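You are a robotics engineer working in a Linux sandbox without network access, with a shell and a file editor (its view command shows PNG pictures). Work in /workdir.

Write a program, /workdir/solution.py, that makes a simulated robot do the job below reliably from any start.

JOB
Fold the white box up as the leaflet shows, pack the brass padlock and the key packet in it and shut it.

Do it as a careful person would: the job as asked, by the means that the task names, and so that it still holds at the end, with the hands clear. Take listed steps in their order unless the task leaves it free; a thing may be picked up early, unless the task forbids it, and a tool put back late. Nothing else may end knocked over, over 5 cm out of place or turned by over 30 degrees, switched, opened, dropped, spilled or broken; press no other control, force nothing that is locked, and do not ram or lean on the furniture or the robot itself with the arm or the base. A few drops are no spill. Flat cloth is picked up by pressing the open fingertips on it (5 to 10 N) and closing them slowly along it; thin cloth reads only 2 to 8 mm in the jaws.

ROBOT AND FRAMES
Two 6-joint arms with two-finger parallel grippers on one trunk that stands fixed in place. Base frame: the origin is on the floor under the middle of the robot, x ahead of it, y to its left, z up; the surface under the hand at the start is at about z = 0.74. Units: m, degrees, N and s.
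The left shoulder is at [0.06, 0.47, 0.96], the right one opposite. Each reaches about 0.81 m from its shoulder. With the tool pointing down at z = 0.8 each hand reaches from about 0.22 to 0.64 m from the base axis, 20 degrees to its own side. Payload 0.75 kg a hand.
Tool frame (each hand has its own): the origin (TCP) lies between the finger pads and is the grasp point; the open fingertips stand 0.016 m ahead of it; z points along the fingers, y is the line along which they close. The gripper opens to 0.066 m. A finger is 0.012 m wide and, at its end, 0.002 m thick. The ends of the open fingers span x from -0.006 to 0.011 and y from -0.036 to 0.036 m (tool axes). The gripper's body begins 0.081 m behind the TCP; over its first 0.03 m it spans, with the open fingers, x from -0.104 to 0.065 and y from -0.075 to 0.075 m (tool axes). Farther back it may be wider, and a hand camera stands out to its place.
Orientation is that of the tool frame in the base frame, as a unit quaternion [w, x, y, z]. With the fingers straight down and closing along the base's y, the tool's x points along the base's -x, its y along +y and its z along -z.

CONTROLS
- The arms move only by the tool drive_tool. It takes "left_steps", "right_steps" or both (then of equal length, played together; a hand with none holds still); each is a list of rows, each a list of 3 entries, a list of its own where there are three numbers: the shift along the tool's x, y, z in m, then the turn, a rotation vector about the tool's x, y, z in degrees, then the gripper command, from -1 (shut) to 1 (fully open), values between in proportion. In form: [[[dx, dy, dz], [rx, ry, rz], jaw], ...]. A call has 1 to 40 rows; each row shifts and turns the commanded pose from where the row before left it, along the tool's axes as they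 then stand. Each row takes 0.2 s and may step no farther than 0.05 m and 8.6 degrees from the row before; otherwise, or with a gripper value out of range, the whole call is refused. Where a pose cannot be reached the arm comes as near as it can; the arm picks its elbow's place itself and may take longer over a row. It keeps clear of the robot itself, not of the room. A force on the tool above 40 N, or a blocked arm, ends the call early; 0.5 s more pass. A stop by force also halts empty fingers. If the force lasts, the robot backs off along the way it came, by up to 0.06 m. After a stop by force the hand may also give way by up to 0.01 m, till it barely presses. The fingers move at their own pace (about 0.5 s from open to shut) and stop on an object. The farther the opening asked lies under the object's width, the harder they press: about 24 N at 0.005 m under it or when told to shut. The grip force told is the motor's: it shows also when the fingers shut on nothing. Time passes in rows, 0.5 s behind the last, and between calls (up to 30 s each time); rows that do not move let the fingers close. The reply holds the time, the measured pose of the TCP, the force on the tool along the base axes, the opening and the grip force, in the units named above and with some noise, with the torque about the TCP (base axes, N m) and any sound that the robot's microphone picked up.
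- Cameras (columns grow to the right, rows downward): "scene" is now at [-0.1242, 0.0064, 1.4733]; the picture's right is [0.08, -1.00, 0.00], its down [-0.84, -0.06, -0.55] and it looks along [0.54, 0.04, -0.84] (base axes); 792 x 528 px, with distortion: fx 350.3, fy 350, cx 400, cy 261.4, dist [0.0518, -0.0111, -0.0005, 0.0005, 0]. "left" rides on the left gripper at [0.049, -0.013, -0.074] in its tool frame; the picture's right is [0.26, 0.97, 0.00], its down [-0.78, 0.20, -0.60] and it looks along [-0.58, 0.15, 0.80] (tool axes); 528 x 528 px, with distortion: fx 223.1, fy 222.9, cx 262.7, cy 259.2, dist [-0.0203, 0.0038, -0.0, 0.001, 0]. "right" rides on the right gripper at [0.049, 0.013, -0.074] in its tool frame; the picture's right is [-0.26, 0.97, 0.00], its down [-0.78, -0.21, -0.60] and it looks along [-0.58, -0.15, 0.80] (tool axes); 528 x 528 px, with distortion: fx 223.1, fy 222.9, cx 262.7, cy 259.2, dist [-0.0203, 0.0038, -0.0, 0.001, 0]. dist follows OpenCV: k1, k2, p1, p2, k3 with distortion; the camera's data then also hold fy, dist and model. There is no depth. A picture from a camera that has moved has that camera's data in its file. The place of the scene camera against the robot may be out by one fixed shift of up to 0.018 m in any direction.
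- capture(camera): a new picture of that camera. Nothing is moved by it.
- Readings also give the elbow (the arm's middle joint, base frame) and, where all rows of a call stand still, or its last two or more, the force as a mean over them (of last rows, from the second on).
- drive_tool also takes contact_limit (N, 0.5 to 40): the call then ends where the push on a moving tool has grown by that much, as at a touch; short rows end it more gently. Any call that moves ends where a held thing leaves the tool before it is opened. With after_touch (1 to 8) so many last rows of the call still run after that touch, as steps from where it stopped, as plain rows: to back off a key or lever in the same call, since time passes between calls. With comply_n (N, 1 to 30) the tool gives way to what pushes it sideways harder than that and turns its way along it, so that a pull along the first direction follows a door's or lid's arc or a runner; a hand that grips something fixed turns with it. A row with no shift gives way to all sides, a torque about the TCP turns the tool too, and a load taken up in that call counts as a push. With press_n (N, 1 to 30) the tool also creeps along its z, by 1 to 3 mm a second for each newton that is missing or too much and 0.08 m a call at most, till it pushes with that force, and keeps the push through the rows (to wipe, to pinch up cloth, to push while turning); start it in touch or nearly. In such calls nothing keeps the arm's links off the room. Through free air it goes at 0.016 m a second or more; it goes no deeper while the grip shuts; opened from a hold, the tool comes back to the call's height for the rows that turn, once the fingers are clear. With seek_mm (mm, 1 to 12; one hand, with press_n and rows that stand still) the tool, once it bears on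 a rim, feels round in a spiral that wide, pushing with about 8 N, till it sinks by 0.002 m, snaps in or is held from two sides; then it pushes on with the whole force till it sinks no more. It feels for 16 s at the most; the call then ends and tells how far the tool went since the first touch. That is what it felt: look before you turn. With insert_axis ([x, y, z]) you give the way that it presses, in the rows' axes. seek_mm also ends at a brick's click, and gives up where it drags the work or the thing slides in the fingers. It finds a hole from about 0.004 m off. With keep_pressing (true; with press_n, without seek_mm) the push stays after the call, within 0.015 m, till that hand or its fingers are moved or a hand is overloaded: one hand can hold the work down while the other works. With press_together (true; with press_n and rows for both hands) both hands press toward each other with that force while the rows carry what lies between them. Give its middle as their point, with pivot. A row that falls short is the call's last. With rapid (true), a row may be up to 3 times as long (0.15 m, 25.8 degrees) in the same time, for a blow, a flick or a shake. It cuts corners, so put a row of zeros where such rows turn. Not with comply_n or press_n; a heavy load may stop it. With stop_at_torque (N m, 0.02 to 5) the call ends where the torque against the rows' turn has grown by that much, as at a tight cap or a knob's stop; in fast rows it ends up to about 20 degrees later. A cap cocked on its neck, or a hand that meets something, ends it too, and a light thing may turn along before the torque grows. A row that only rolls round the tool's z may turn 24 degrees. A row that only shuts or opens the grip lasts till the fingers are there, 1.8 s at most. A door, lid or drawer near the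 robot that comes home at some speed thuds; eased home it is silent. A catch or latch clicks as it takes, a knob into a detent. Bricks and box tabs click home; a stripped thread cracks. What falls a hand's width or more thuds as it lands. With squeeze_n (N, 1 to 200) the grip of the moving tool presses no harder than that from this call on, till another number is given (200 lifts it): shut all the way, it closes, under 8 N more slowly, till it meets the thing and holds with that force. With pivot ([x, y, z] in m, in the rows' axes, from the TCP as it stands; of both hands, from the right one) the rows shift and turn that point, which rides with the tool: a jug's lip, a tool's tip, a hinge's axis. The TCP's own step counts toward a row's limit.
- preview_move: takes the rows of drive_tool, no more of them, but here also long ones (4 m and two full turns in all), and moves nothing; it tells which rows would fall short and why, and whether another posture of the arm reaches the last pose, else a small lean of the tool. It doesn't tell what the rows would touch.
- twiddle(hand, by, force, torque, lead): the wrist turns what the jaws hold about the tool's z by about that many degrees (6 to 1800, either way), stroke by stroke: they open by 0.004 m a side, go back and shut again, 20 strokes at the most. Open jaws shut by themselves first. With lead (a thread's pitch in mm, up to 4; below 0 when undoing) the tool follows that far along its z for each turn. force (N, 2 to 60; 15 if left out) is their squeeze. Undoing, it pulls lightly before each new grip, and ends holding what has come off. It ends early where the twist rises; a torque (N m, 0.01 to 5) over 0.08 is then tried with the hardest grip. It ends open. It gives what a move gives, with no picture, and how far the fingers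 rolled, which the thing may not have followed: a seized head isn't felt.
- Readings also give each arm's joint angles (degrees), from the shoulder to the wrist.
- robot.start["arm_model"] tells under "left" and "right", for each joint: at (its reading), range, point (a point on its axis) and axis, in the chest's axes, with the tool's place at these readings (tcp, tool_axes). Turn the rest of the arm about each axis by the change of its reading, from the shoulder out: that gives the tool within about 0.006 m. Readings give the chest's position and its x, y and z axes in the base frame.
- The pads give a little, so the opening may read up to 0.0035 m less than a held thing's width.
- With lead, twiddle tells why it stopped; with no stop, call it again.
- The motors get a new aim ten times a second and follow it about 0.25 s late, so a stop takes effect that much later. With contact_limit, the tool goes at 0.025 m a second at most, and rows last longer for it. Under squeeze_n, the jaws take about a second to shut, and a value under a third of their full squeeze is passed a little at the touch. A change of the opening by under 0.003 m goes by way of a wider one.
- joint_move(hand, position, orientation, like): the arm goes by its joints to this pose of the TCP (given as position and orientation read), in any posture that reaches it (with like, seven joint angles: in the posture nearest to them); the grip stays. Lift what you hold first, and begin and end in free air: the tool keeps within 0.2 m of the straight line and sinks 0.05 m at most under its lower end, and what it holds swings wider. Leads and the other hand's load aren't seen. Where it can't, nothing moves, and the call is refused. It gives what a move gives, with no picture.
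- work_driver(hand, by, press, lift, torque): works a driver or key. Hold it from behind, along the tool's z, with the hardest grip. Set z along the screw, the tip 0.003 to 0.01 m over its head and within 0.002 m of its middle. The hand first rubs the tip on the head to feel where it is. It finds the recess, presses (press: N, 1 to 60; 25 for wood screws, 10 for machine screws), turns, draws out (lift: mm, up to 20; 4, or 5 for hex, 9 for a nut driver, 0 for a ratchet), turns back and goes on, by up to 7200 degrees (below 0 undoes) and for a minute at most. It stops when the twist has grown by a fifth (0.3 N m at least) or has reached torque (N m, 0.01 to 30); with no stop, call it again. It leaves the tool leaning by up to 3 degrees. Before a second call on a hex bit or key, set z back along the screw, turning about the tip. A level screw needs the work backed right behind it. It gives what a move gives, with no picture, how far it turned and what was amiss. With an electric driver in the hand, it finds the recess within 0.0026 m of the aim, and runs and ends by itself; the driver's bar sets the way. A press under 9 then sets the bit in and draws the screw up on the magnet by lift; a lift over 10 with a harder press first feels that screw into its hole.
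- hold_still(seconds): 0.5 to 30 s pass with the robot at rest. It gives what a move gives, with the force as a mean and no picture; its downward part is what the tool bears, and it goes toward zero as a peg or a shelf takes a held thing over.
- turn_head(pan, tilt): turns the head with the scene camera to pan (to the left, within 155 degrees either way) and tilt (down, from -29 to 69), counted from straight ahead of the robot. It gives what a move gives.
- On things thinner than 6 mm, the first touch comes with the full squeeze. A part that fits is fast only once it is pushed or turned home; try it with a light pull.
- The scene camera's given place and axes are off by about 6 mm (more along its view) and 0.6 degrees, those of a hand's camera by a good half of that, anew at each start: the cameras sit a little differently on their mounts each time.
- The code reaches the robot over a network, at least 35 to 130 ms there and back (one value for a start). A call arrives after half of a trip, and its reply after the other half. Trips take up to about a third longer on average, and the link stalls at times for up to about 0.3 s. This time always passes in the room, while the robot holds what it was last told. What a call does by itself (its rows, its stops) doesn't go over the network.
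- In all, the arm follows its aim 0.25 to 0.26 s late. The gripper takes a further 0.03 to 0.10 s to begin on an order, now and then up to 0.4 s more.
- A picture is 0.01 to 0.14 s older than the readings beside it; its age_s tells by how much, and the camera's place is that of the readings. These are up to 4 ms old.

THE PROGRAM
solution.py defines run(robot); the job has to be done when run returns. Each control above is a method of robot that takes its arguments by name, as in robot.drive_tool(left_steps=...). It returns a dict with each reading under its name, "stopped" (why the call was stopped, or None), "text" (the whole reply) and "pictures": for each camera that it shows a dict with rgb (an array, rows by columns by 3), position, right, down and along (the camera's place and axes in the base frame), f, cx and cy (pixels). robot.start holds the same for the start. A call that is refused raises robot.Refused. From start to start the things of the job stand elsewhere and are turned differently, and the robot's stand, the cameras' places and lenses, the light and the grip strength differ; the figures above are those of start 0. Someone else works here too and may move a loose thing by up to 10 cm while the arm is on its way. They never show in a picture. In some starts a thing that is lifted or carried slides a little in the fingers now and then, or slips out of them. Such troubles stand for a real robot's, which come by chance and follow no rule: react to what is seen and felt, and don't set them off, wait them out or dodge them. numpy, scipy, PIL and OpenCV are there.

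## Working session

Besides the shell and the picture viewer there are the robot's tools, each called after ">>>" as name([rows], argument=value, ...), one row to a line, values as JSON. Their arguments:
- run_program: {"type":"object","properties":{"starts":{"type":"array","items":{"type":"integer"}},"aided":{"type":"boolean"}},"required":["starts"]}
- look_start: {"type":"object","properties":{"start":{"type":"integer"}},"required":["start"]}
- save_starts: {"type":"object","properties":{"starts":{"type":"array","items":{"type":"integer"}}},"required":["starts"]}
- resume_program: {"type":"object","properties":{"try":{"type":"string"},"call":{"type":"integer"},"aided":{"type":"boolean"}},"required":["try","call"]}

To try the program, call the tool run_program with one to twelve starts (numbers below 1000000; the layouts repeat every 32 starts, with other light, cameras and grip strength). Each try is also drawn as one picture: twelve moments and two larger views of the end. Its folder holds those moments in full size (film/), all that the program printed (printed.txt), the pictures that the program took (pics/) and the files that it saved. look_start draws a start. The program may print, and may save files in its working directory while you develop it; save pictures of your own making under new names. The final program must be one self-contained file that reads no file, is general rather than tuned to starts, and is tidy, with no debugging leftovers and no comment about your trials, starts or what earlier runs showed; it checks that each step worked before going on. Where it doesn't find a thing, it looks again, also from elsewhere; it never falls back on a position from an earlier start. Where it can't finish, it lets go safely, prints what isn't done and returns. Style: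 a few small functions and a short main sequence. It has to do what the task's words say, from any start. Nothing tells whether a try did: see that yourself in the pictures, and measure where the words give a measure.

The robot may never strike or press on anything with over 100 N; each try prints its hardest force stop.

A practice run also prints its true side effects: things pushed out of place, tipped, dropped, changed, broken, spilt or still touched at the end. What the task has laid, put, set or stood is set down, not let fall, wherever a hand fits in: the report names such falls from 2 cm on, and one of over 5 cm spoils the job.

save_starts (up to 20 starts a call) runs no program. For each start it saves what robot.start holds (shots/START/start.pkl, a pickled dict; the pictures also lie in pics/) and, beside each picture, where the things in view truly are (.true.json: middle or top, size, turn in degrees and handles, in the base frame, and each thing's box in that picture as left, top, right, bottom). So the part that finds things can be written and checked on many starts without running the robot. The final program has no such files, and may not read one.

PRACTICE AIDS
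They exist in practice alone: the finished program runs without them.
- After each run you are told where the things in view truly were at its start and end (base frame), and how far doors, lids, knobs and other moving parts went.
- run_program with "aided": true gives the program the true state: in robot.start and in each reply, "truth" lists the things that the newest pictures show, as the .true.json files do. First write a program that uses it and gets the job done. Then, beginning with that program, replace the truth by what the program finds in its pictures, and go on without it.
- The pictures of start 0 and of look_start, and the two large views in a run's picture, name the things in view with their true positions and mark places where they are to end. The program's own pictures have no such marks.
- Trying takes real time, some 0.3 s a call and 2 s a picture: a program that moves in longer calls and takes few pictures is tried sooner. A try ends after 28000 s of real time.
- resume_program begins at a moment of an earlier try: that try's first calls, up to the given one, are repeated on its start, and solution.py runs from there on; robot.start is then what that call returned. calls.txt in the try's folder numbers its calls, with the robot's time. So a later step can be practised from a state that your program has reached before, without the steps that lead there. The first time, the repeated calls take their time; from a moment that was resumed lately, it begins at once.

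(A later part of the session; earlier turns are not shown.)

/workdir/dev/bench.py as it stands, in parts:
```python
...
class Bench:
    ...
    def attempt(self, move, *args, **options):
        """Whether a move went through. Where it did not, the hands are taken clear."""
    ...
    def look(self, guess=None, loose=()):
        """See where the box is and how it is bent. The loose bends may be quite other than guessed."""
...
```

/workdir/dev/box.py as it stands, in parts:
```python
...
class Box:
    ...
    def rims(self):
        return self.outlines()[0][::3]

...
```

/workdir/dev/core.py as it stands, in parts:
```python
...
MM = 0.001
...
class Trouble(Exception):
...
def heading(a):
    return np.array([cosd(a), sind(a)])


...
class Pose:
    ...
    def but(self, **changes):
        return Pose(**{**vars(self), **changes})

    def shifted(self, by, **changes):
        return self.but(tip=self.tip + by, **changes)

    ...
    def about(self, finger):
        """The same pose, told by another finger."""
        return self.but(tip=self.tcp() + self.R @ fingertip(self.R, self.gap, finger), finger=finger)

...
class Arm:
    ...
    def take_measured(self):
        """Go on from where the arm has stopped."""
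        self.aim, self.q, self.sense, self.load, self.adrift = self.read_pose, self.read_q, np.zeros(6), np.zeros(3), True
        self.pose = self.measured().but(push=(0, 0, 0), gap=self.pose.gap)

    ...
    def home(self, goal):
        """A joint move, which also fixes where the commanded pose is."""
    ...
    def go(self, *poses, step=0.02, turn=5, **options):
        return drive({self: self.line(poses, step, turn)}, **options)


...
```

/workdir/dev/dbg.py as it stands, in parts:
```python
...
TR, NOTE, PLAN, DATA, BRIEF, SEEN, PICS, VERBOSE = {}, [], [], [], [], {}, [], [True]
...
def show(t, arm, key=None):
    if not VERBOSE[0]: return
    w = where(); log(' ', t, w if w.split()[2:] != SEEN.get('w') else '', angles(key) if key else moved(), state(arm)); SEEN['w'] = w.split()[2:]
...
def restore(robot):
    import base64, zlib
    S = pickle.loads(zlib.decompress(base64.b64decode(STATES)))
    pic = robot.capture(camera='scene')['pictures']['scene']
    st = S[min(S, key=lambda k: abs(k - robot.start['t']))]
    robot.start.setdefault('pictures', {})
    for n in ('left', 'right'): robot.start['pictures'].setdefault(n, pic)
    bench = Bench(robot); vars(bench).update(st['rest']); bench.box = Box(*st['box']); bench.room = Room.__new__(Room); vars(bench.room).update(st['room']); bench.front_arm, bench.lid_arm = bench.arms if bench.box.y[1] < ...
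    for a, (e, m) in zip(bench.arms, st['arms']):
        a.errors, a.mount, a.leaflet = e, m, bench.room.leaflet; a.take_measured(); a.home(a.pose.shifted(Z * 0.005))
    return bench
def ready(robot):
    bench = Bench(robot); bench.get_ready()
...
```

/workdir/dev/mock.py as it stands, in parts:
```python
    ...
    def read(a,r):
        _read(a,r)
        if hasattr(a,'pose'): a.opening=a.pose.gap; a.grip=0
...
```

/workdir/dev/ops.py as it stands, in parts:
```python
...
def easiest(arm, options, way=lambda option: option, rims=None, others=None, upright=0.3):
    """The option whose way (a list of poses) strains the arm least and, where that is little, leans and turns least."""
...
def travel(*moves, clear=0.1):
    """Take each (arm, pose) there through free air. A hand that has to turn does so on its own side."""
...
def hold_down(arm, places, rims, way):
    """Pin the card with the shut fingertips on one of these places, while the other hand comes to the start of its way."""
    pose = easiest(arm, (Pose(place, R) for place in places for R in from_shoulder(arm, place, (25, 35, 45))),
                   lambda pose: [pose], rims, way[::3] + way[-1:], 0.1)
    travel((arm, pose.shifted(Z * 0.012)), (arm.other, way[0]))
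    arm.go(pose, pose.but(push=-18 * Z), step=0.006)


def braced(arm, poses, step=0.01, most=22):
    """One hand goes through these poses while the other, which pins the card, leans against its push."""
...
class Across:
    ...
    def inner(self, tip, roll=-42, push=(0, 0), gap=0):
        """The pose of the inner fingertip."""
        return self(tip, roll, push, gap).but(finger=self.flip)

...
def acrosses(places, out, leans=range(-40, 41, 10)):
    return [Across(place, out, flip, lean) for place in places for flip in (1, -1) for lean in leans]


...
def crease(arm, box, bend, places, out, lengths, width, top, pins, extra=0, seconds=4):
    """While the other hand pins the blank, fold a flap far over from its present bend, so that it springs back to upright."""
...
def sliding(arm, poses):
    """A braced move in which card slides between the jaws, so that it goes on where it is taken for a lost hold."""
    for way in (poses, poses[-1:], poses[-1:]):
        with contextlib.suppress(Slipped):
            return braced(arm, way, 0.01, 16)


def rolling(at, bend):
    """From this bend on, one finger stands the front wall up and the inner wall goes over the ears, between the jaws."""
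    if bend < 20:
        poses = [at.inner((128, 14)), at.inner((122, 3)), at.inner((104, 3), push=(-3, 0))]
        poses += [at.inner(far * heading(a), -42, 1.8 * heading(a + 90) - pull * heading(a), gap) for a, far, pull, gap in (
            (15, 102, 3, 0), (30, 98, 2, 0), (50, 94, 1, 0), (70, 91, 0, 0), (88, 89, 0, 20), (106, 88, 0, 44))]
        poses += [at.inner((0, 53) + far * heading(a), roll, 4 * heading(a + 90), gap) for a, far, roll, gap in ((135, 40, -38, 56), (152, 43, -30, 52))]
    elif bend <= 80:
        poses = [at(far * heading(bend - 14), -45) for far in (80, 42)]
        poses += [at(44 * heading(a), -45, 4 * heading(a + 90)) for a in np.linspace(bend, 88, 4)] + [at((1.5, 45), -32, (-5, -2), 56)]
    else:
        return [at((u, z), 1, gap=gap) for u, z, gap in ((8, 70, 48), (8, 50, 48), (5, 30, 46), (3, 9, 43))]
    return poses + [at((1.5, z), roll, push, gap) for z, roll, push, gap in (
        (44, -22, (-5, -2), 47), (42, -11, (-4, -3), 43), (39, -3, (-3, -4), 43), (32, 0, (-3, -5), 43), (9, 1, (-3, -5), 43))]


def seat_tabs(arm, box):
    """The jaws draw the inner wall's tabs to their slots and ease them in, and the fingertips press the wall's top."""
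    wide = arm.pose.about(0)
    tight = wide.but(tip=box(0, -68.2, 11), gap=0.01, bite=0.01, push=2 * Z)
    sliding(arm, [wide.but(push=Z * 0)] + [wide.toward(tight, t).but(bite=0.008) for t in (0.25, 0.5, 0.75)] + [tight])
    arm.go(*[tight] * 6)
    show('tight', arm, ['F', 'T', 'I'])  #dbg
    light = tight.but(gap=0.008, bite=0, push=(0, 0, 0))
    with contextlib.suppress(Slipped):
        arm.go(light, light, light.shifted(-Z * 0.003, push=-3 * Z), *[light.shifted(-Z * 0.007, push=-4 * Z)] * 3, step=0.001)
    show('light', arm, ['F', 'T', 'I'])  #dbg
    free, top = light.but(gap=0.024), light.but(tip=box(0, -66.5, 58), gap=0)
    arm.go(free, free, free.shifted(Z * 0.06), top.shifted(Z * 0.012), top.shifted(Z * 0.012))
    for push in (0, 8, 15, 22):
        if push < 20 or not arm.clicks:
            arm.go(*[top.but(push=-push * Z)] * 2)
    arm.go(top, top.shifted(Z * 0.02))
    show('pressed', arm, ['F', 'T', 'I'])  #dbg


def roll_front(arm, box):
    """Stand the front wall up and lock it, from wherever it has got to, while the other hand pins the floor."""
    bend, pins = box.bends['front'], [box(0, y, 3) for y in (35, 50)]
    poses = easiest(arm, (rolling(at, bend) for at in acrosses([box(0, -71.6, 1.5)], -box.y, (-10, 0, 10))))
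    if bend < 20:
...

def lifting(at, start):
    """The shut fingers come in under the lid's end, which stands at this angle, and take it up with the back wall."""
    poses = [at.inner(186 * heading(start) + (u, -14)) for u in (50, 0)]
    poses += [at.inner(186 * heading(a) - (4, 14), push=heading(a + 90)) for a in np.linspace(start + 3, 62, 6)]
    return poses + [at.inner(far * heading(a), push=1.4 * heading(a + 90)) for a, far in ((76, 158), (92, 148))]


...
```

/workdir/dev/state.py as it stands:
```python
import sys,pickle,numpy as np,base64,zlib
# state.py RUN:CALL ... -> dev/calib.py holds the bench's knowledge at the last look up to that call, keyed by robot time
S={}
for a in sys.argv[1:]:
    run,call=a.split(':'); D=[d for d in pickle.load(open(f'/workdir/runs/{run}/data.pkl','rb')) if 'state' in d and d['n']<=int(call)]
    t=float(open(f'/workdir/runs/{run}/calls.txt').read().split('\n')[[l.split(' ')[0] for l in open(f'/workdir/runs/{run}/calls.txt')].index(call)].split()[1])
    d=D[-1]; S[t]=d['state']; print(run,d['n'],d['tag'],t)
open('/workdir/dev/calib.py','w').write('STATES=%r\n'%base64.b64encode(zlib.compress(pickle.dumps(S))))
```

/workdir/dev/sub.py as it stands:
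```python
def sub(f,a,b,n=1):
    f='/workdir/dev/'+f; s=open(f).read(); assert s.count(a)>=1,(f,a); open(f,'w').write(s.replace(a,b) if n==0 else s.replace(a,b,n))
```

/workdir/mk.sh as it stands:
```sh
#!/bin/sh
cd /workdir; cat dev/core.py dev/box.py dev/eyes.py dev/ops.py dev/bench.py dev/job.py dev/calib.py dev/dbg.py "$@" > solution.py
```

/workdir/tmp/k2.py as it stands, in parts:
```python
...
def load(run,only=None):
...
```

```bash
cd /workdir && python3 - <<'E'
import sys; sys.path.insert(0,'/workdir/dev')
from sub import sub
s=open('/workdir/dev/ops.py').read(); i=s.index('def rolling'); j=s.index('def lifting')
s=s[:i]+'''def rolling(at, bend):
    """From this bend on, a finger stands the front wall up and lays the inner wall over the ears, between the jaws."""
    if bend < 20:
        poses = [at.inner((128, 14)), at.inner((122, 3)), at.inner((104, 3), push=(-3, 0))]
        poses += [at.inner(far * heading(a), -42, 1.8 * heading(a + 90) - pull * heading(a), gap) for a, far, pull, gap in (
            (15, 102, 3, 0), (30, 98, 2, 0), (50, 94, 1, 0), (70, 91, 0, 0), (88, 89, 0, 20), (106, 88, 0, 44))]
        poses += [at.inner((0, 53) + far * heading(a), roll, 4 * heading(a + 90), gap) for a, far, roll, gap in ((135, 40, -38, 56), (152, 43, -30, 52))]
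    elif bend <= 80:
        poses = [at(far * heading(bend - 14), -45) for far in (80, 42)]
        poses += [at(44 * heading(a), -45, 4 * heading(a + 90)) for a in np.linspace(bend, 88, 4)] + [at((1.5, 45), -32, (-5, -2), 56)]
    else:
        return [at((u, z), 0, gap=gap) for u, z, gap in ((8, 70, 50), (8, 50, 50), (4, 32, 45))]
    return poses + [at((1.5, z), roll, push, gap) for z, roll, push, gap in ((44, -22, (-5, -2), 47), (42, -11, (-4, -3), 43), (39, -3, (-3, -4), 43))]


def tucking(at):
    """The inner fingertip stays on one spot of the inner wall as it swings down, so that the wall's edge does not catch on the pad."""
    return [at((1.5, z), 0, (-3, -push), gap).about(0).but(bite=bite * MM) for z, gap, push, bite in (
        (31, 43, 4, 0), (22, 40, 3, 1), (16, 33, 2, 1), (13, 26, 2, 2), (11, 18, 1, 3), (11, 10, 0, 10))]


def seat_tabs(arm, box):
    """With the inner wall squeezed against the ears, an easier grip slides its tabs into the slots, and the fingertips press its top."""
    tight = arm.pose.but(push=(0, 0, 0))
    arm.go(*[tight] * 5)
    show('tight', arm, ['F', 'T', 'I'])  #dbg
    light, low = tight.but(gap=0.0075, bite=0), tight.shifted(-Z * 0.007, gap=0.0075, bite=0, push=-6 * Z)
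    arm.go(*[light.but(gap=0.013)] * 3)
    show('opened', arm, ['F', 'T', 'I'])  #dbg
    arm.go(*[light] * 4)
    show('closed', arm, ['F', 'T', 'I'])  #dbg
    with contextlib.suppress(Slipped):
        arm.go(low, low, low, step=0.001)
    show('light', arm, ['F', 'T', 'I'])  #dbg
    free, top = light.but(gap=0.024), light.but(tip=box(0, -66.5, 58), gap=0)
    arm.go(free, free, free.shifted(Z * 0.06), top.shifted(Z * 0.012), top.shifted(Z * 0.012))
    show('free', arm, ['F', 'T', 'I'])  #dbg
    for push in (0, 8, 15, 22):
        if push < 20 or not arm.clicks:
            arm.go(*[top.but(push=-push * Z)] * 2)
    arm.go(top, top.shifted(Z * 0.02))
    show('pressed', arm, ['F', 'T', 'I'])  #dbg


def roll_front(arm, box):
    """Stand the front wall up and lock it, from wherever it has got to, while the other hand pins the floor."""
    bend, pins = box.bends['front'], [box(0, y, 3) for y in (35, 50)]
    at = easiest(arm, acrosses([box(0, -71.6, 1.5)], -box.y, (-10, 0, 10)), lambda at: rolling(at, bend))
    poses = rolling(at, bend)
    if bend < 20:
        crease(arm, box, 0, [box(0, -124.7, 1.5)], -box.y, [6.8, 51.1], 170, 64, pins, 0, 0.5)
        travel((arm, poses[0]))
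    else:
        hold_down(arm.other, pins, box.rims(), poses)
    show('creased', arm)  #dbg
    braced(arm, poses, 0.01, 16)
    show('over', arm)  #dbg
    if SEEN.pop('fail', 0): raise Trouble('on purpose')  #dbg
    for pose in tucking(at):
        sliding(arm, [pose])
        show('tuck', arm, ['F', 'T', 'I'])  #dbg
    if arm.opening > 0.014:
        raise Trouble('the inner wall did not go down')
    seat_tabs(arm, box)


'''+s[j:]
open('/workdir/dev/ops.py','w').write(s)
sub('dbg.py',"a.take_measured(); a.home(a.pose.shifted(Z * 0.005))\n","a.take_measured(); a.home(a.pose.shifted(Z * 0.005))\n    bench.look()\n")
E
cat > dev/x1.py <<'E'
def main(robot):
    bench = restore(robot)
    bench.attempt(roll_front, bench.front_arm, bench.box)
E
python3 dev/state.py 077_start4:231 077_start10:230 077_start17:249 077_start28:220 && ./mk.sh dev/x1.py
```

```text
077_start4 231 look 484.5
077_start10 230 look 475.6
077_start17 249 look 515.1
077_start28 220 look 481.6
```

>>> resume_program(try="077_start4", call=231, aided=true)

```text
start 4: the program ran to its end; ended at 523 s after 15 calls; force stops 0; side effects: none; picture: runs/078_start4/film.png
truly, at the start (base frame, m): white box middle [0.337, -0.123, 0.741], turned -155.0 degrees; brass padlock middle [0.278, 0.11, 0.748], turned -80.0 degrees; white box inside top [0.338, -0.125, 0.743], turned -155.0 degrees; key packet middle [0.445, 0.174, 0.748], turned 123.0 degrees; white box back wall middle [0.378, -0.212, 0.741], turned to -0.0 degrees (shut 90.0, open 0.0); white box left back ear middle [0.481, -0.165, 0.741], turned to 0.0 degrees (shut 90.0, open 0.0); white box inner wall middle [0.271, 0.02, 0.741], turned to -0.0 degrees (shut 90.0, open 0.0); white box lid middle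 [0.417, -0.297, 0.741], turned to 0.0 degrees (shut 90.0, open 0.0); white box left side middle [0.44, -0.076, 0.741], turned to -0.0 degrees (shut 90.0, open 0.0); white box right back ear middle [0.275, -0.259, 0.741], turned to 0.0 degrees (shut 90.0, open 0.0); white box left front ear middle [0.399, 0.013, 0.741], turned to -0.0 degrees (shut 90.0, open 0.0); white box wall top middle [0.284, -0.007, 0.741], turned to -0.0 degrees (shut 90.0, open 0.0); white box right side middle [0.234, -0.171, 0.741], turned to -0.0 degrees (shut 90.0, open 0.0); white box left lid wing middle [0.511, -0.257, 0.741], turned to 0.0 degrees (shut 90.0, open 0.0); white box front wall middle [0.296, -0.034, 0.741], turned to -0.0 degrees (shut 90.0, open 0.0); white box right lid wing middle [0.326, -0.342, 0.741], turned to 0.0 degrees (shut 90.0, open 0.0)
truly, at the end (base frame, m): white box middle [0.386, -0.021, 0.741], turned -180.0 degrees; brass padlock middle [0.307, 0.267, 0.748], turned -91.0 degrees; white box inside top [0.386, -0.023, 0.743], turned -180.0 degrees; key packet middle [0.448, 0.267, 0.748], turned 180.0 degrees; white box lid flap middle [0.388, -0.301, 0.742], turned to 0.0 degrees (shut 90.0, open 0.0); white box lid middle [0.387, -0.213, 0.742], turned to -0.0 degrees (shut 90.0, open 0.0); white box left lid wing middle [0.489, -0.215, 0.742], turned to 0.1 degrees (shut 90.0, open 0.0); white box inner wall middle [0.385, 0.136, 0.742], turned to -0.0 degrees (shut 90.0, open 0.0); white box wall top middle [0.386, 0.107, 0.742], turned to -0.0 degrees (shut 90.0, open 0.0); white box right lid wing middle [0.285, -0.216, 0.742], turned to 0.0 degrees (shut 90.0, open 0.0); white box back wall middle [0.387, -0.12, 0.742], turned to 0.0 degrees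 (shut 90.0, open 0.0); white box front wall middle [0.386, 0.077, 0.742], turned to 0.1 degrees (shut 90.0, open 0.0); white box left back ear middle [0.443, -0.088, 0.768], turned to 92.2 degrees (shut 90.0, open 0.0); white box left front ear middle [0.443, 0.044, 0.768], turned to 95.6 degrees (shut 90.0, open 0.0); white box right back ear middle [0.329, -0.088, 0.768], turned to 92.8 degrees (shut 90.0, open 0.0); white box right front ear middle [0.329, 0.046, 0.768], turned to 91.4 degrees (shut 90.0, open 0.0)
truly, parts that move: white box back wall turns from 90 (shut) to 0 (open) degrees: -0 at the start, -0.1 to 0.2 on the way, 0 at the end; white box left back ear turns from 90 (shut) to 0 (open) degrees: 0 at the start, -54.7 to 160.6 on the way, 92.2 at the end; white box inner wall turns from 90 (shut) to 0 (open) degrees: -0 at the start, -0 to -0 on the way, -0 at the end; white box lid turns from 90 (shut) to 0 (open) degrees: 0 at the start, -0.1 to 0.1 on the way, -0 at the end; white box left side turns from 90 (shut) to 0 (open) degrees: -0 at the start, -0 to 153.6 on the way, 91 at the end; white box right back ear turns from 90 (shut) to 0 (open) degrees: 0 at the start, -63 to 161.8 on the way, 92.8 at the end; white box left front ear turns from 90 (shut) to 0 (open) degrees: -0 at the start, -49 to 160.7 on the way, 95.6 at the end; white box wall top turns from 90 (shut) to 0 (open) degrees: -0 at the start, -0 to -0 on the way, -0 at the end
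FAILED the box cannot be made out t522 box 386 -21 180  R=90 L=91 rf=91 lf=96 rb=93 lb=92
```

```bash
cd /workdir; cut -c1-200 runs/078_start4/log.txt; cat runs/078_start4/calls.txt | tail -16; ls runs/078_start4/pics | tail -12
```

```text
look#7 0.56 t485 box 386 -21 180  d[8 3] 2.0 R=90(+0) L=91(+3) rf=91(+1) lf=96(-2) rb=93(+1) lb=92(-1) 
look#11 0.44 t490 box 386 -21 180  d[-4  1] -1.3 R=90(+21) lf=96(-6) rb=93(+15) F=0(+7) I=-0(-8) B=0(+30) flap=0(+48) rw=0(-9) lw=0(+106) 
look#15 0.44 t522 box 386 -21 180  d[7 6] -2.2 L=91(+8) rf=91(-41) lb=92(+8) B=0(+31) flap=0(+24) lw=0(+105) 
FAILED the box cannot be made out t522 box 386 -21 180  R=90 L=91 rf=91 lf=96 rb=93 lb=92 
231 482.0 s capture
232 482.2 s capture
233 483.1 s joint_move
234 484.0 s joint_move
235 485.4 s drive_tool
236 485.6 s capture
237 485.8 s capture
238 486.1 s capture
239 489.6 s drive_tool
240 489.8 s capture
241 490.0 s capture
242 490.3 s capture
243 521.9 s drive_tool
244 522.0 s capture
245 522.3 s capture
246 522.5 s capture
277_scene.json
277_scene.png
278_left.json
278_left.png
279_right.json
279_right.png
282_scene.json
282_scene.png
283_left.json
283_left.png
284_right.json
284_right.png
```

```bash
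cd /workdir && python3 - <<'E'
import sys; sys.path.insert(0,'/workdir/dev')
from sub import sub
sub('state.py',"S[t]=d['state']","import json,glob; J=json.load(open(sorted(glob.glob(f'/workdir/runs/{run}/pics/*_scene.json'))[-1])); S[t,J['f']+J['cx']*7]=d['state']")
sub('dbg.py',"abs(k - robot.start['t'])","abs(k[0] - robot.start['t']) + 1e4 * abs(k[1] - pic['f'] - 7 * pic['cx'])")
E
python3 dev/state.py 077_start4:231 077_start10:230 077_start17:249 077_start28:220 && ./mk.sh dev/x1.py; for s in 4 10 17 28; do python3 -c "
import json;J=json.load(open('runs/077_start$s/pics/000_scene.json'));print(J['f'],J['cx'])"; done
```

```text
077_start4 231 look 484.5
077_start10 230 look 475.6
077_start17 249 look 515.1
077_start28 220 look 481.6
317.3 400.0
331.8 400.0
336.1 400.0
349.1 400.0
```

>>> resume_program(try="077_start4", call=231, aided=true)

```text
start 4: the program ran to its end; ended at 542 s after 33 calls; force stops 0; side effects: none; picture: runs/079_start4/film.png
truly, at the start (base frame, m): white box middle [0.337, -0.123, 0.741], turned -155.0 degrees; brass padlock middle [0.278, 0.11, 0.748], turned -80.0 degrees; white box inside top [0.338, -0.125, 0.743], turned -155.0 degrees; key packet middle [0.445, 0.174, 0.748], turned 123.0 degrees; white box back wall middle [0.378, -0.212, 0.741], turned to -0.0 degrees (shut 90.0, open 0.0); white box left back ear middle [0.481, -0.165, 0.741], turned to 0.0 degrees (shut 90.0, open 0.0); white box inner wall middle [0.271, 0.02, 0.741], turned to -0.0 degrees (shut 90.0, open 0.0); white box lid middle [0.417, -0.297, 0.741], turned to 0.0 degrees (shut 90.0, open 0.0); white box left side middle [0.44, -0.076, 0.741], turned to -0.0 degrees (shut 90.0, open 0.0); white box right back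 ear middle [0.275, -0.259, 0.741], turned to 0.0 degrees (shut 90.0, open 0.0); white box left front ear middle [0.399, 0.013, 0.741], turned to -0.0 degrees (shut 90.0, open 0.0); white box wall top middle [0.284, -0.007, 0.741], turned to -0.0 degrees (shut 90.0, open 0.0); white box right side middle [0.234, -0.171, 0.741], turned to -0.0 degrees (shut 90.0, open 0.0); white box left lid wing middle [0.511, -0.257, 0.741], turned to 0.0 degrees (shut 90.0, open 0.0); white box front wall middle [0.296, -0.034, 0.741], turned to -0.0 degrees (shut 90.0, open 0.0); white box right lid wing middle [0.326, -0.342, 0.741], turned to 0.0 degrees (shut 90.0, open 0.0)
truly, at the end (base frame, m): white box middle [0.386, -0.036, 0.741], turned 179.0 degrees; brass padlock middle [0.307, 0.267, 0.748], turned -91.0 degrees; white box inside top [0.386, -0.038, 0.743], turned 179.0 degrees; key packet middle [0.448, 0.267, 0.748], turned 180.0 degrees; white box inner wall middle [0.387, 0.044, 0.802], turned to 42.5 degrees (shut 90.0, open 0.0); white box wall top middle [0.388, 0.067, 0.786], turned to 56.7 degrees (shut 90.0, open 0.0); white box front wall middle [0.387, 0.052, 0.762], turned to 51.6 degrees (shut 90.0, open 0.0); white box right back ear middle [0.329, -0.106, 0.767], turned to 85.0 degrees (shut 90.0, open 0.0); white box left back ear middle [0.442, -0.107, 0.767], turned to 86.0 degrees (shut 90.0, open 0.0); white box back wall middle [0.385, -0.134, 0.742], turned to 0.1 degrees (shut 90.0, open 0.0); white box left front ear middle [0.444, 0.032, 0.767], turned to 89.4 degrees (shut 90.0, open 0.0); white box right front ear middle [0.33, 0.033, 0.767], turned to 89.4 degrees (shut 90.0, open 0.0); white box lid middle [0.384, -0.227, 0.742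], turned to -0.1 degrees (shut 90.0, open 0.0); white box right side middle [0.3, -0.035, 0.768], turned to 91.2 degrees (shut 90.0, open 0.0); white box left side middle [0.472, -0.037, 0.768], turned to 91.1 degrees (shut 90.0, open 0.0); white box right lid wing middle [0.282, -0.229, 0.742], turned to 0.1 degrees (shut 90.0, open 0.0)
truly, parts that move: white box back wall turns from 90 (shut) to 0 (open) degrees: -0 at the start, -0 to 1.5 on the way, 0.1 at the end; white box left back ear turns from 90 (shut) to 0 (open) degrees: 0 at the start, 0 to 92.2 on the way, 86 at the end; white box inner wall turns from 90 (shut) to 0 (open) degrees: -0 at the start, -0.1 to 82.5 on the way, 42.5 at the end; white box lid turns from 90 (shut) to 0 (open) degrees: 0 at the start, -0.2 to 0 on the way, -0.1 at the end; white box left side turns from 90 (shut) to 0 (open) degrees: -0 at the start, -0 to 91.4 on the way, 91.1 at the end; white box right back ear turns from 90 (shut) to 0 (open) degrees: 0 at the start, 0 to 92.8 on the way, 85 at the end; white box left front ear turns from 90 (shut) to 0 (open) degrees: -0 at the start, -0 to 97.3 on the way, 89.4 at the end; white box wall top turns from 90 (shut) to 0 (open) degrees: -0 at the start, -0.1 to 98.6 on the way, 56.7 at the end
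END t542 box 386 -36 179  R=91 L=91 rf=89 lf=89 rb=85 lb=86 F=52 T=57 I=42
```

```bash
cd /workdir; cut -c1-200 runs/079_start4/log.txt
```

```text
look#7 0.93 t485 box 386 -21 180  d[1 0] 0.1 R=90(-1) L=91(-1) rf=91(+1) lf=96(+0) rb=93(+1) lb=92(+1) 
  off 0 1st(-1 T=18 I=18) 2nd(-3 T=22 I=20) T=35 I=22 [35. 41.] held - [35. 41.] F[-10.  18.   8.]
  creased t514 box 387 -21 180  T=15 I=8 l e[1 2 0] r[0 0 0] F[-6  3  6] g0.3/25
  over  rf=97 lf=97 F=91 T=85 I=21 l e[0 0 2] r[0 0 0] F[-8 13  7] g43.6/1
  tuck  F=91 T=97 I=22 l e[1 0 3] r[0 0 0] F[-8 13  7] g43.8/1
  tuck  F=91 T=99 I=30 l e[2 0 5] r[ 0 -1  0] F[-1  4 11] g39.7/4
  ! 525.6 stopped in row 1 (left hand): the held thing left the tool; the commanded pose is now the measured one
  tuck t528 box 388 -23 180  F=90 T=98 I=44 l e[ 2 -2  5] r[-1  0  0] F[ 5 -5  1] g34.5/2
  ! 528.9 stopped in row 1 (left hand): the held thing left the tool; the commanded pose is now the measured one
  ! 529.7 stopped in row 2 (left hand): the held thing left the tool; the commanded pose is now the measured one
  tuck t532 box 387 -29 180  F=89 T=97 I=58 l e[ 0 -6  7] r[-1 -1  0] F[ 7 -8  4] g25.8/5
  tuck t532 box 387 -30 180 tilt1 F=89 T=91 I=71 l e[-1 -9 11] r[-2 -1  0] F[ 10 -12  -5] g18.9/28
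  tuck  F=89 T=83 I=82 l e[ -1 -12  13] r[-2 -1  0] F[ 12 -17  -7] g16.7/25
  TROUBLE roll_front the inner wall did not go down t533 box 387 -30 180 tilt1 rf=90 lf=90 F=89 T=83 I=82
END t542 box 386 -36 179  R=91 L=91 rf=89 lf=89 rb=85 lb=86 F=52 T=57 I=42
```

```bash
cd /workdir && ls && wc -l dev/*.py && cat mk.sh && cat dev/core.py
```

```text
__pycache__
dev
mk.sh
pics
runs
shots
solution.py
start0
tmp
     2 dev/all.py
   198 dev/bench.py
   117 dev/box.py
     1 dev/calib.py
     1 dev/calib_old.py
     8 dev/cam.py
   302 dev/core.py
   270 dev/core5.py
    79 dev/dbg.py
    59 dev/dbg5.py
    82 dev/dbg8.py
    24 dev/e1.py
    13 dev/e10.py
    29 dev/e11.py
    25 dev/e12.py
    30 dev/e13.py
    23 dev/e2.py
    25 dev/e3.py
    18 dev/e4.py
    23 dev/e5.py
    25 dev/e6.py
    28 dev/e7.py
    27 dev/e8.py
    33 dev/e9.py
   220 dev/eyes.py
    16 dev/f1.py
    24 dev/f2.py
    27 dev/f3.py
    25 dev/f4.py
    29 dev/f5.py
    27 dev/f6.py
    31 dev/f7.py
    33 dev/f8.py
    54 dev/f9.py
    20 dev/g1.py
    23 dev/h1.py
    36 dev/h2.py
     6 dev/h3.py
    15 dev/h4.py
    13 dev/h5.py
    14 dev/h6.py
    19 dev/i1.py
    15 dev/i2.py
   136 dev/job.py
    27 dev/kin.py
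    51 dev/lib0.py
    53 dev/lib1.py
   107 dev/lib2.py
    96 dev/mock.py
    17 dev/mont.py
   431 dev/ops.py
   363 dev/ops5.py
   224 dev/ops6.py
   327 dev/ops7.py
   328 dev/ops8.py
   100 dev/ops_old.py
     8 dev/state.py
     2 dev/sub.py
    12 dev/tips.py
    48 dev/vis0.py
     3 dev/x1.py
  4422 total
#!/bin/sh
cd /workdir; cat dev/core.py dev/box.py dev/eyes.py dev/ops.py dev/bench.py dev/job.py dev/calib.py dev/dbg.py "$@" > solution.py
import contextlib
import copy
import itertools

import cv2
import numpy as np
from scipy.ndimage import gaussian_filter, map_coordinates, maximum_filter1d
from scipy.optimize import least_squares
from scipy.spatial.distance import cdist
from scipy.spatial.transform import Rotation

X, Y, Z = np.eye(3)
MM = 0.001
TABLE = 0.74
OPEN = 0.066


class Trouble(Exception):
    pass


class Slipped(Trouble):
    """A move ended because the jaws lost what they had between them."""


# ---------------------------------------------------------------- geometry

def unit(v):
    return np.asarray(v, float) / np.linalg.norm(v)


def spin(vector):
    """Rotation matrix of a rotation vector in degrees."""
    return cv2.Rodrigues(np.radians(np.asarray(vector, float)))[0]


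def rot(axis, degrees):
    return spin(np.asarray(axis, float) * degrees)


def turn_between(A, B):
    return Rotation.from_matrix(A.T @ B).as_rotvec(degrees=True)


def frame(z, y):
    """Tool axes with the fingers along z, closing along y."""
    z = unit(z)
    y = unit(y - z * np.dot(y, z))
    return np.column_stack([np.cross(y, z), y, z])


def sind(a):
    return np.sin(np.radians(a))


def cosd(a):
    return np.cos(np.radians(a))


def heading(a):
    return np.array([cosd(a), sind(a)])


def atand(y, x):
    return np.degrees(np.arctan2(y, x))


# ---------------------------------------------------------------- the arms

SHOULDER = {'left': np.array([0.06, 0.47, 0.96]), 'right': np.array([0.06, -0.47, 0.96])}
JOINT_SIGN = {'left': np.array([-1, 1, 1, -1, 1, -1]), 'right': np.ones(6)}
UPPER, BEND, FORE, HAND = 0.3059, 11.15, 0.3, 0.2
LOWEST, HIGHEST = np.array([-170, -100, 5, -140, 12, -170]), np.array([170, 70, 170, 140, 124, 170])
GAIN = np.array([1.3, 5.2, 4.2, 1.0, 1.4, 0.6])     # N m per degree of lag
FLIP = np.array([[0., 0, 1], [0, 1, 0], [-1, 0, 0]])


def links(name, q):
    """Joint axes, a point on each, and the tool's pose."""
    A = rot(Z, q[0])
    elbow = SHOULDER[name] + A @ rot(Y, q[1] + BEND) @ Z * UPPER
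    F = A @ rot(Y, q[1] + q[2] - 90)
    G = F @ rot(X, q[3])
    R = G @ rot(Y, q[4]) @ rot(X, q[5]) @ FLIP
    wrist = elbow + F[:, 0] * FORE
    axes = np.array([Z, A[:, 1], A[:, 1], F[:, 0], G[:, 1], R[:, 2]])
    return axes, np.array([SHOULDER[name], SHOULDER[name], elbow, wrist, wrist, wrist]), wrist + R[:, 2] * HAND, R


def fk(name, q):
    return links(name, q)[2:]


def ik(name, p, R):
    w = p - R[:, 2] * HAND - SHOULDER[name]
    d = np.linalg.norm(w)
    if not 0.1 < d < UPPER + FORE - 0.001:
        return None
    azimuth, rise = atand(w[1], w[0]), atand(w[2], np.hypot(w[0], w[1]))
    a = np.degrees(np.arccos((UPPER ** 2 + d * d - FORE ** 2) / (2 * UPPER * d)))
    b = np.degrees(np.arccos((FORE ** 2 + d * d - UPPER ** 2) / (2 * FORE * d)))
    M = (rot(Z, azimuth) @ rot(Y, b - rise)).T @ R @ FLIP.T
    return np.array([azimuth, 90 - rise - a - BEND, a + b + BEND, atand(M[1, 0], -M[2, 0]),
                     np.degrees(np.arccos(np.clip(M[0, 0], -1, 1))), atand(M[0, 1], M[0, 2])])


def fingertip(R, gap, finger):
    """The lowest corner of a fingertip (finger -1 or 1; 0 is midway), in tool axes."""
    return np.array([3.85 * MM - 5 * MM * np.clip(R[2, 0] / 0.08, -1, 1), finger * gap / 2, 16.3 * MM])


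class Pose:
    """Where a fingertip is, how the tool stands, the jaw's gap, how much farther it is told to shut, and the push."""

    def __init__(self, tip, R, gap=0.0, finger=0, bite=0.0, push=(0, 0, 0)):
        self.tip, self.R, self.gap, self.finger = np.array(tip, float), R, gap, finger
        self.bite, self.push = bite, np.array(push, float)

    def but(self, **changes):
        return Pose(**{**vars(self), **changes})

    def shifted(self, by, **changes):
        return self.but(tip=self.tip + by, **changes)

    def tcp(self):
        return self.tip - self.R @ fingertip(self.R, self.gap, self.finger)

    def about(self, finger):
        """The same pose, told by another finger."""
        return self.but(tip=self.tcp() + self.R @ fingertip(self.R, self.gap, finger), finger=finger)

    def toward(self, other, t):
        mix = {k: getattr(self, k) * (1 - t) + getattr(other, k) * t for k in ('tip', 'gap', 'bite', 'push')}
        return self.but(R=self.R @ spin(turn_between(self.R, other.R) * t), **mix)


# Balls (x, y, z, radius in tool axes) that cover the hand behind its fingers.
BALLS = np.array([[0, 55, -98, 22], [0, -55, -98, 22], [0, 0, -105, 36], [-78, 0, -98, 28], [44, 0, -88, 25],
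                  [0, 0, -150, 40], [0, 0, -200, 40], [0, 0, -45, 26]]) * MM


def balls(*poses):
    return np.vstack([np.c_[pose.tcp() + BALLS[:, :3] @ pose.R.T, BALLS[:, 3]] for pose in poses])


def strain(arm, poses, rims=None, others=None):
    """How near these poses come to the arm's limits, the table, the robot's plate, given points and the other hand's poses.

    Under 1 is within bounds."""
    joints = [ik(arm.name, pose.tcp(), pose.R) for pose in poses]
    if any(q is None for q in joints):
        return 9
    q, hand = np.array(joints), balls(*poses)
    centres, radii = hand[:, :3], hand[:, 3]
    reach = max(np.linalg.norm(pose.tcp() - pose.R[:, 2] * HAND - SHOULDER[arm.name]) for pose in poses)
    parts = [(reach - 0.47) / 0.11, 1 - np.minimum(q - LOWEST, HIGHEST - q).min() / 25, np.ptp(q, axis=0).max() / 200,
             1 - ((centres[:, 2] - radii).min() - TABLE - 0.005) / 0.03,
             1 - (np.maximum(centres[:, 0] - 0.175, centres[:, 2] - 0.845) - radii).min() / 0.04]
    body = hand[np.arange(len(hand)) % len(BALLS) < len(BALLS) - 1]
    for points in (arm.leaflet, rims):
        if points is not None:
            parts.append(1 - (cdist(body[:, :3], points) - body[:, 3:]).min() / 0.04)
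    if others:
        other = balls(*others)
        parts.append(1 - ((cdist(centres, other[:, :3]) - radii[:, None] - other[:, 3]).min() - 0.01) / 0.05)
    strain.parts = np.round(parts, 2)  #dbg
    return max(parts)


class Arm:
    def __init__(self, robot, name):
        self.robot, self.name, self.outward = robot, name, Y * np.sign(SHOULDER[name][1])
        self.errors = np.zeros(15)      # joint offsets, tool turn, tool shift and base shift that the readings lack
        self.clicks, self.leaflet = 0, None
        self.read(robot.start)
        (p, R), picture = self.read_pose, robot.start['pictures'][name]
        self.mount = R.T @ (picture['position'] - p), R.T @ np.column_stack([picture[k] for k in ('right', 'down', 'along')])
        self.pose = Pose(Z, np.eye(3), min(self.opening, OPEN))
        self.take_measured()

    def true(self, q, errors=None):
        e = self.errors if errors is None else errors
        p, R = fk(self.name, q + e[:6])
        R = R @ spin(e[6:9])
        return p + (R @ e[9:12] + e[12:]) * MM, R

    def camera(self, q, errors=None):
        p, R = self.true(q, errors)
        return p + R @ self.mount[0], R @ self.mount[1]

    def joints(self, pose):
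        e = self.errors
        q = ik(self.name, pose.tcp() - (pose.R @ e[9:12] + e[12:]) * MM, pose.R @ spin(e[6:9]).T)
        if q is None:
            raise Trouble(f'a pose is out of the {self.name} arm\'s reach')
        return q - e[:6]

    def read(self, reply):
        name = self.name
        self.read_pose = np.array(reply[name + '_position']), Rotation.from_quat(np.roll(reply[name + '_orientation'], -1)).as_matrix()
        q = np.delete(reply[name + '_joint angles'], 2) * JOINT_SIGN[name]
        finer = ik(name, *self.read_pose)
        self.read_q = finer if finer is not None and np.abs(finer - q).max() < 1 else q
        self.opening, self.grip = reply[name + '_opening'], reply[name + '_finger_force']
        self.force = np.array(reply[name + '_contact_force'])

    def measured(self):
        p, R = self.true(self.read_q)
        return self.pose.but(tip=p + R @ fingertip(R, self.opening, self.pose.finger), R=R, gap=self.opening)

    def take_measured(self):
        """Go on from where the arm has stopped."""
        self.aim, self.q, self.sense, self.load, self.adrift = self.read_pose, self.read_q, np.zeros(6), np.zeros(3), True
        self.pose = self.measured().but(push=(0, 0, 0), gap=self.pose.gap)

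    def row(self, q, pose):
        """A row that brings the joints to q, allowing for their sag, their friction and the push."""
        self.sense = np.clip(self.sense + 8 * (q - self.q), -1, 1)
        axes, points, p, R = links(self.name, q)
        tip = p + R @ fingertip(R, pose.gap, pose.finger)
        lever = np.linalg.norm(((points[3] + tip) / 2 - points[0])[:2]) - 0.345
        sag = np.array([0, -0.87 - 2.9 * lever, -0.3, 0, 0, 0])
        play = np.array([0.1, 0.67 + lever, 0.35, 0.2, 0.35, 0.3])
        aim = fk(self.name, q + sag + play * self.sense + np.cross(axes, tip - points) @ (pose.push + self.load) / GAIN)
        row = [(self.aim[1].T @ (aim[0] - self.aim[0])).tolist(), turn_between(self.aim[1], aim[1]).tolist(),
               float(np.clip((pose.gap - pose.bite) / (OPEN / 2) - 1, -1, 1))]
        self.aim, self.q, self.pose = aim, q, pose
        return row

    def line(self, poses, step=0.02, turn=5):
        """Rows that take the fingertip straight from pose to pose."""
        rows = []
        for goal in poses:
            start = self.pose.about(goal.finger)
            n = max(np.linalg.norm(goal.tip - start.tip) / step, np.linalg.norm(turn_between(start.R, goal.R)) / turn,
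                    np.linalg.norm(goal.push - start.push) / 6, abs(goal.gap - start.gap) * abs(goal.finger) / 0.012, 1)
            n = int(np.ceil(n - 0.01))
            for pose in (start.toward(goal, (i + 1) / n) for i in range(n)):
                rows.append(self.row(self.joints(pose), pose))
        return rows

    def swing(self, goal):
        """Rows that go by the joints, through free air."""
        q0, q1 = self.q, self.joints(goal)
        for n in itertools.count(1):
            way = [q0 + (q1 - q0) * i / n for i in range(n + 1)]
            tools = [fk(self.name, q) for q in way]
            if all(np.linalg.norm(a[0] - b[0]) < 0.09 and np.linalg.norm(turn_between(a[1], b[1])) < 16
                   for a, b in zip(tools, tools[1:])):
                return [self.row(q, goal) for q in way[1:]]

    def home(self, goal):
        """A joint move, which also fixes where the commanded pose is."""
        q = self.joints(goal)
        p, R = fk(self.name, q)
        try:
            self.read(self.robot.joint_move(hand=self.name, position=p.tolist(), orientation=np.roll(Rotation.from_matrix(R).as_quat(), 1).tolist(),
                                            like=np.insert(q * JOINT_SIGN[self.name], 2, 0).tolist()))
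        except self.robot.Refused as why:
            raise Trouble(f'a joint move was refused: {why}')
        self.take_measured()
        self.aim, self.adrift = (p, R), False

    def stiffen(self, share=0.7, most=14):
        """Push harder by a share of the force that keeps the fingertip from its place."""
        axes, points, p, R = links(self.name, self.q)
        levers = np.cross(axes, self.pose.tip - points)
        self.load = self.load + share * np.linalg.solve(levers.T @ (levers / np.degrees(GAIN)[:, None]), self.pose.tip - self.measured().tip)
        self.load *= most / max(most, np.linalg.norm(self.load))

    def back_off(self):
        """Rows that take the hand up and away by eye, from wherever it has stopped."""
        p, R = self.aim
        steps = [Z * 0.02] * int(np.clip((TABLE + 0.17 - p[2]) / 0.02, 0, 8)) + [self.outward * 0.025] * (3 if p @ self.outward < 0.15 else 0)
        return [[(R.T @ step).tolist(), [0, 0, 0], self.opening_command()] for step in [Z * 0, Z * 0] + steps]

    def opening_command(self):
        return float(np.clip(max(self.pose.gap, self.opening + 0.02 * (self.grip > 2)) / (OPEN / 2) - 1, -1, 1))

    def go(self, *poses, step=0.02, turn=5, **options):
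        return drive({self: self.line(poses, step, turn)}, **options)


def drive(plans, **options):
    """Play the rows of one or both arms."""
    n = max(map(len, plans.values()))
    plans = {arm: rows + [[[0, 0, 0], [0, 0, 0], rows[-1][2]]] * (n - len(rows)) for arm, rows in plans.items()}
    robot = next(iter(plans)).robot
    for i in range(0, n, 40):
        steps = {arm.name + '_steps': rows[i:i + 40] for arm, rows in plans.items()}
        rapid = any(np.linalg.norm(r[0]) > 0.049 or np.linalg.norm(r[1]) > 8.5 for rows in steps.values() for r in rows)
        reply = robot.drive_tool(**steps, **options, **({'rapid': True} if rapid else {}))
        for arm in plans:
            arm.read(reply)
            arm.clicks += reply['text'].count('click')
        if reply['stopped'] or 'out of reach' in reply['text']:
            first = next(iter(plans))
            for arm in (first, first.other):
                arm.read(reply)
                arm.take_measured()
            why = str(reply['stopped'] or 'out of reach')
            raise (Slipped if 'left the tool' in why else Trouble)('the arms were stopped: ' + why)
```

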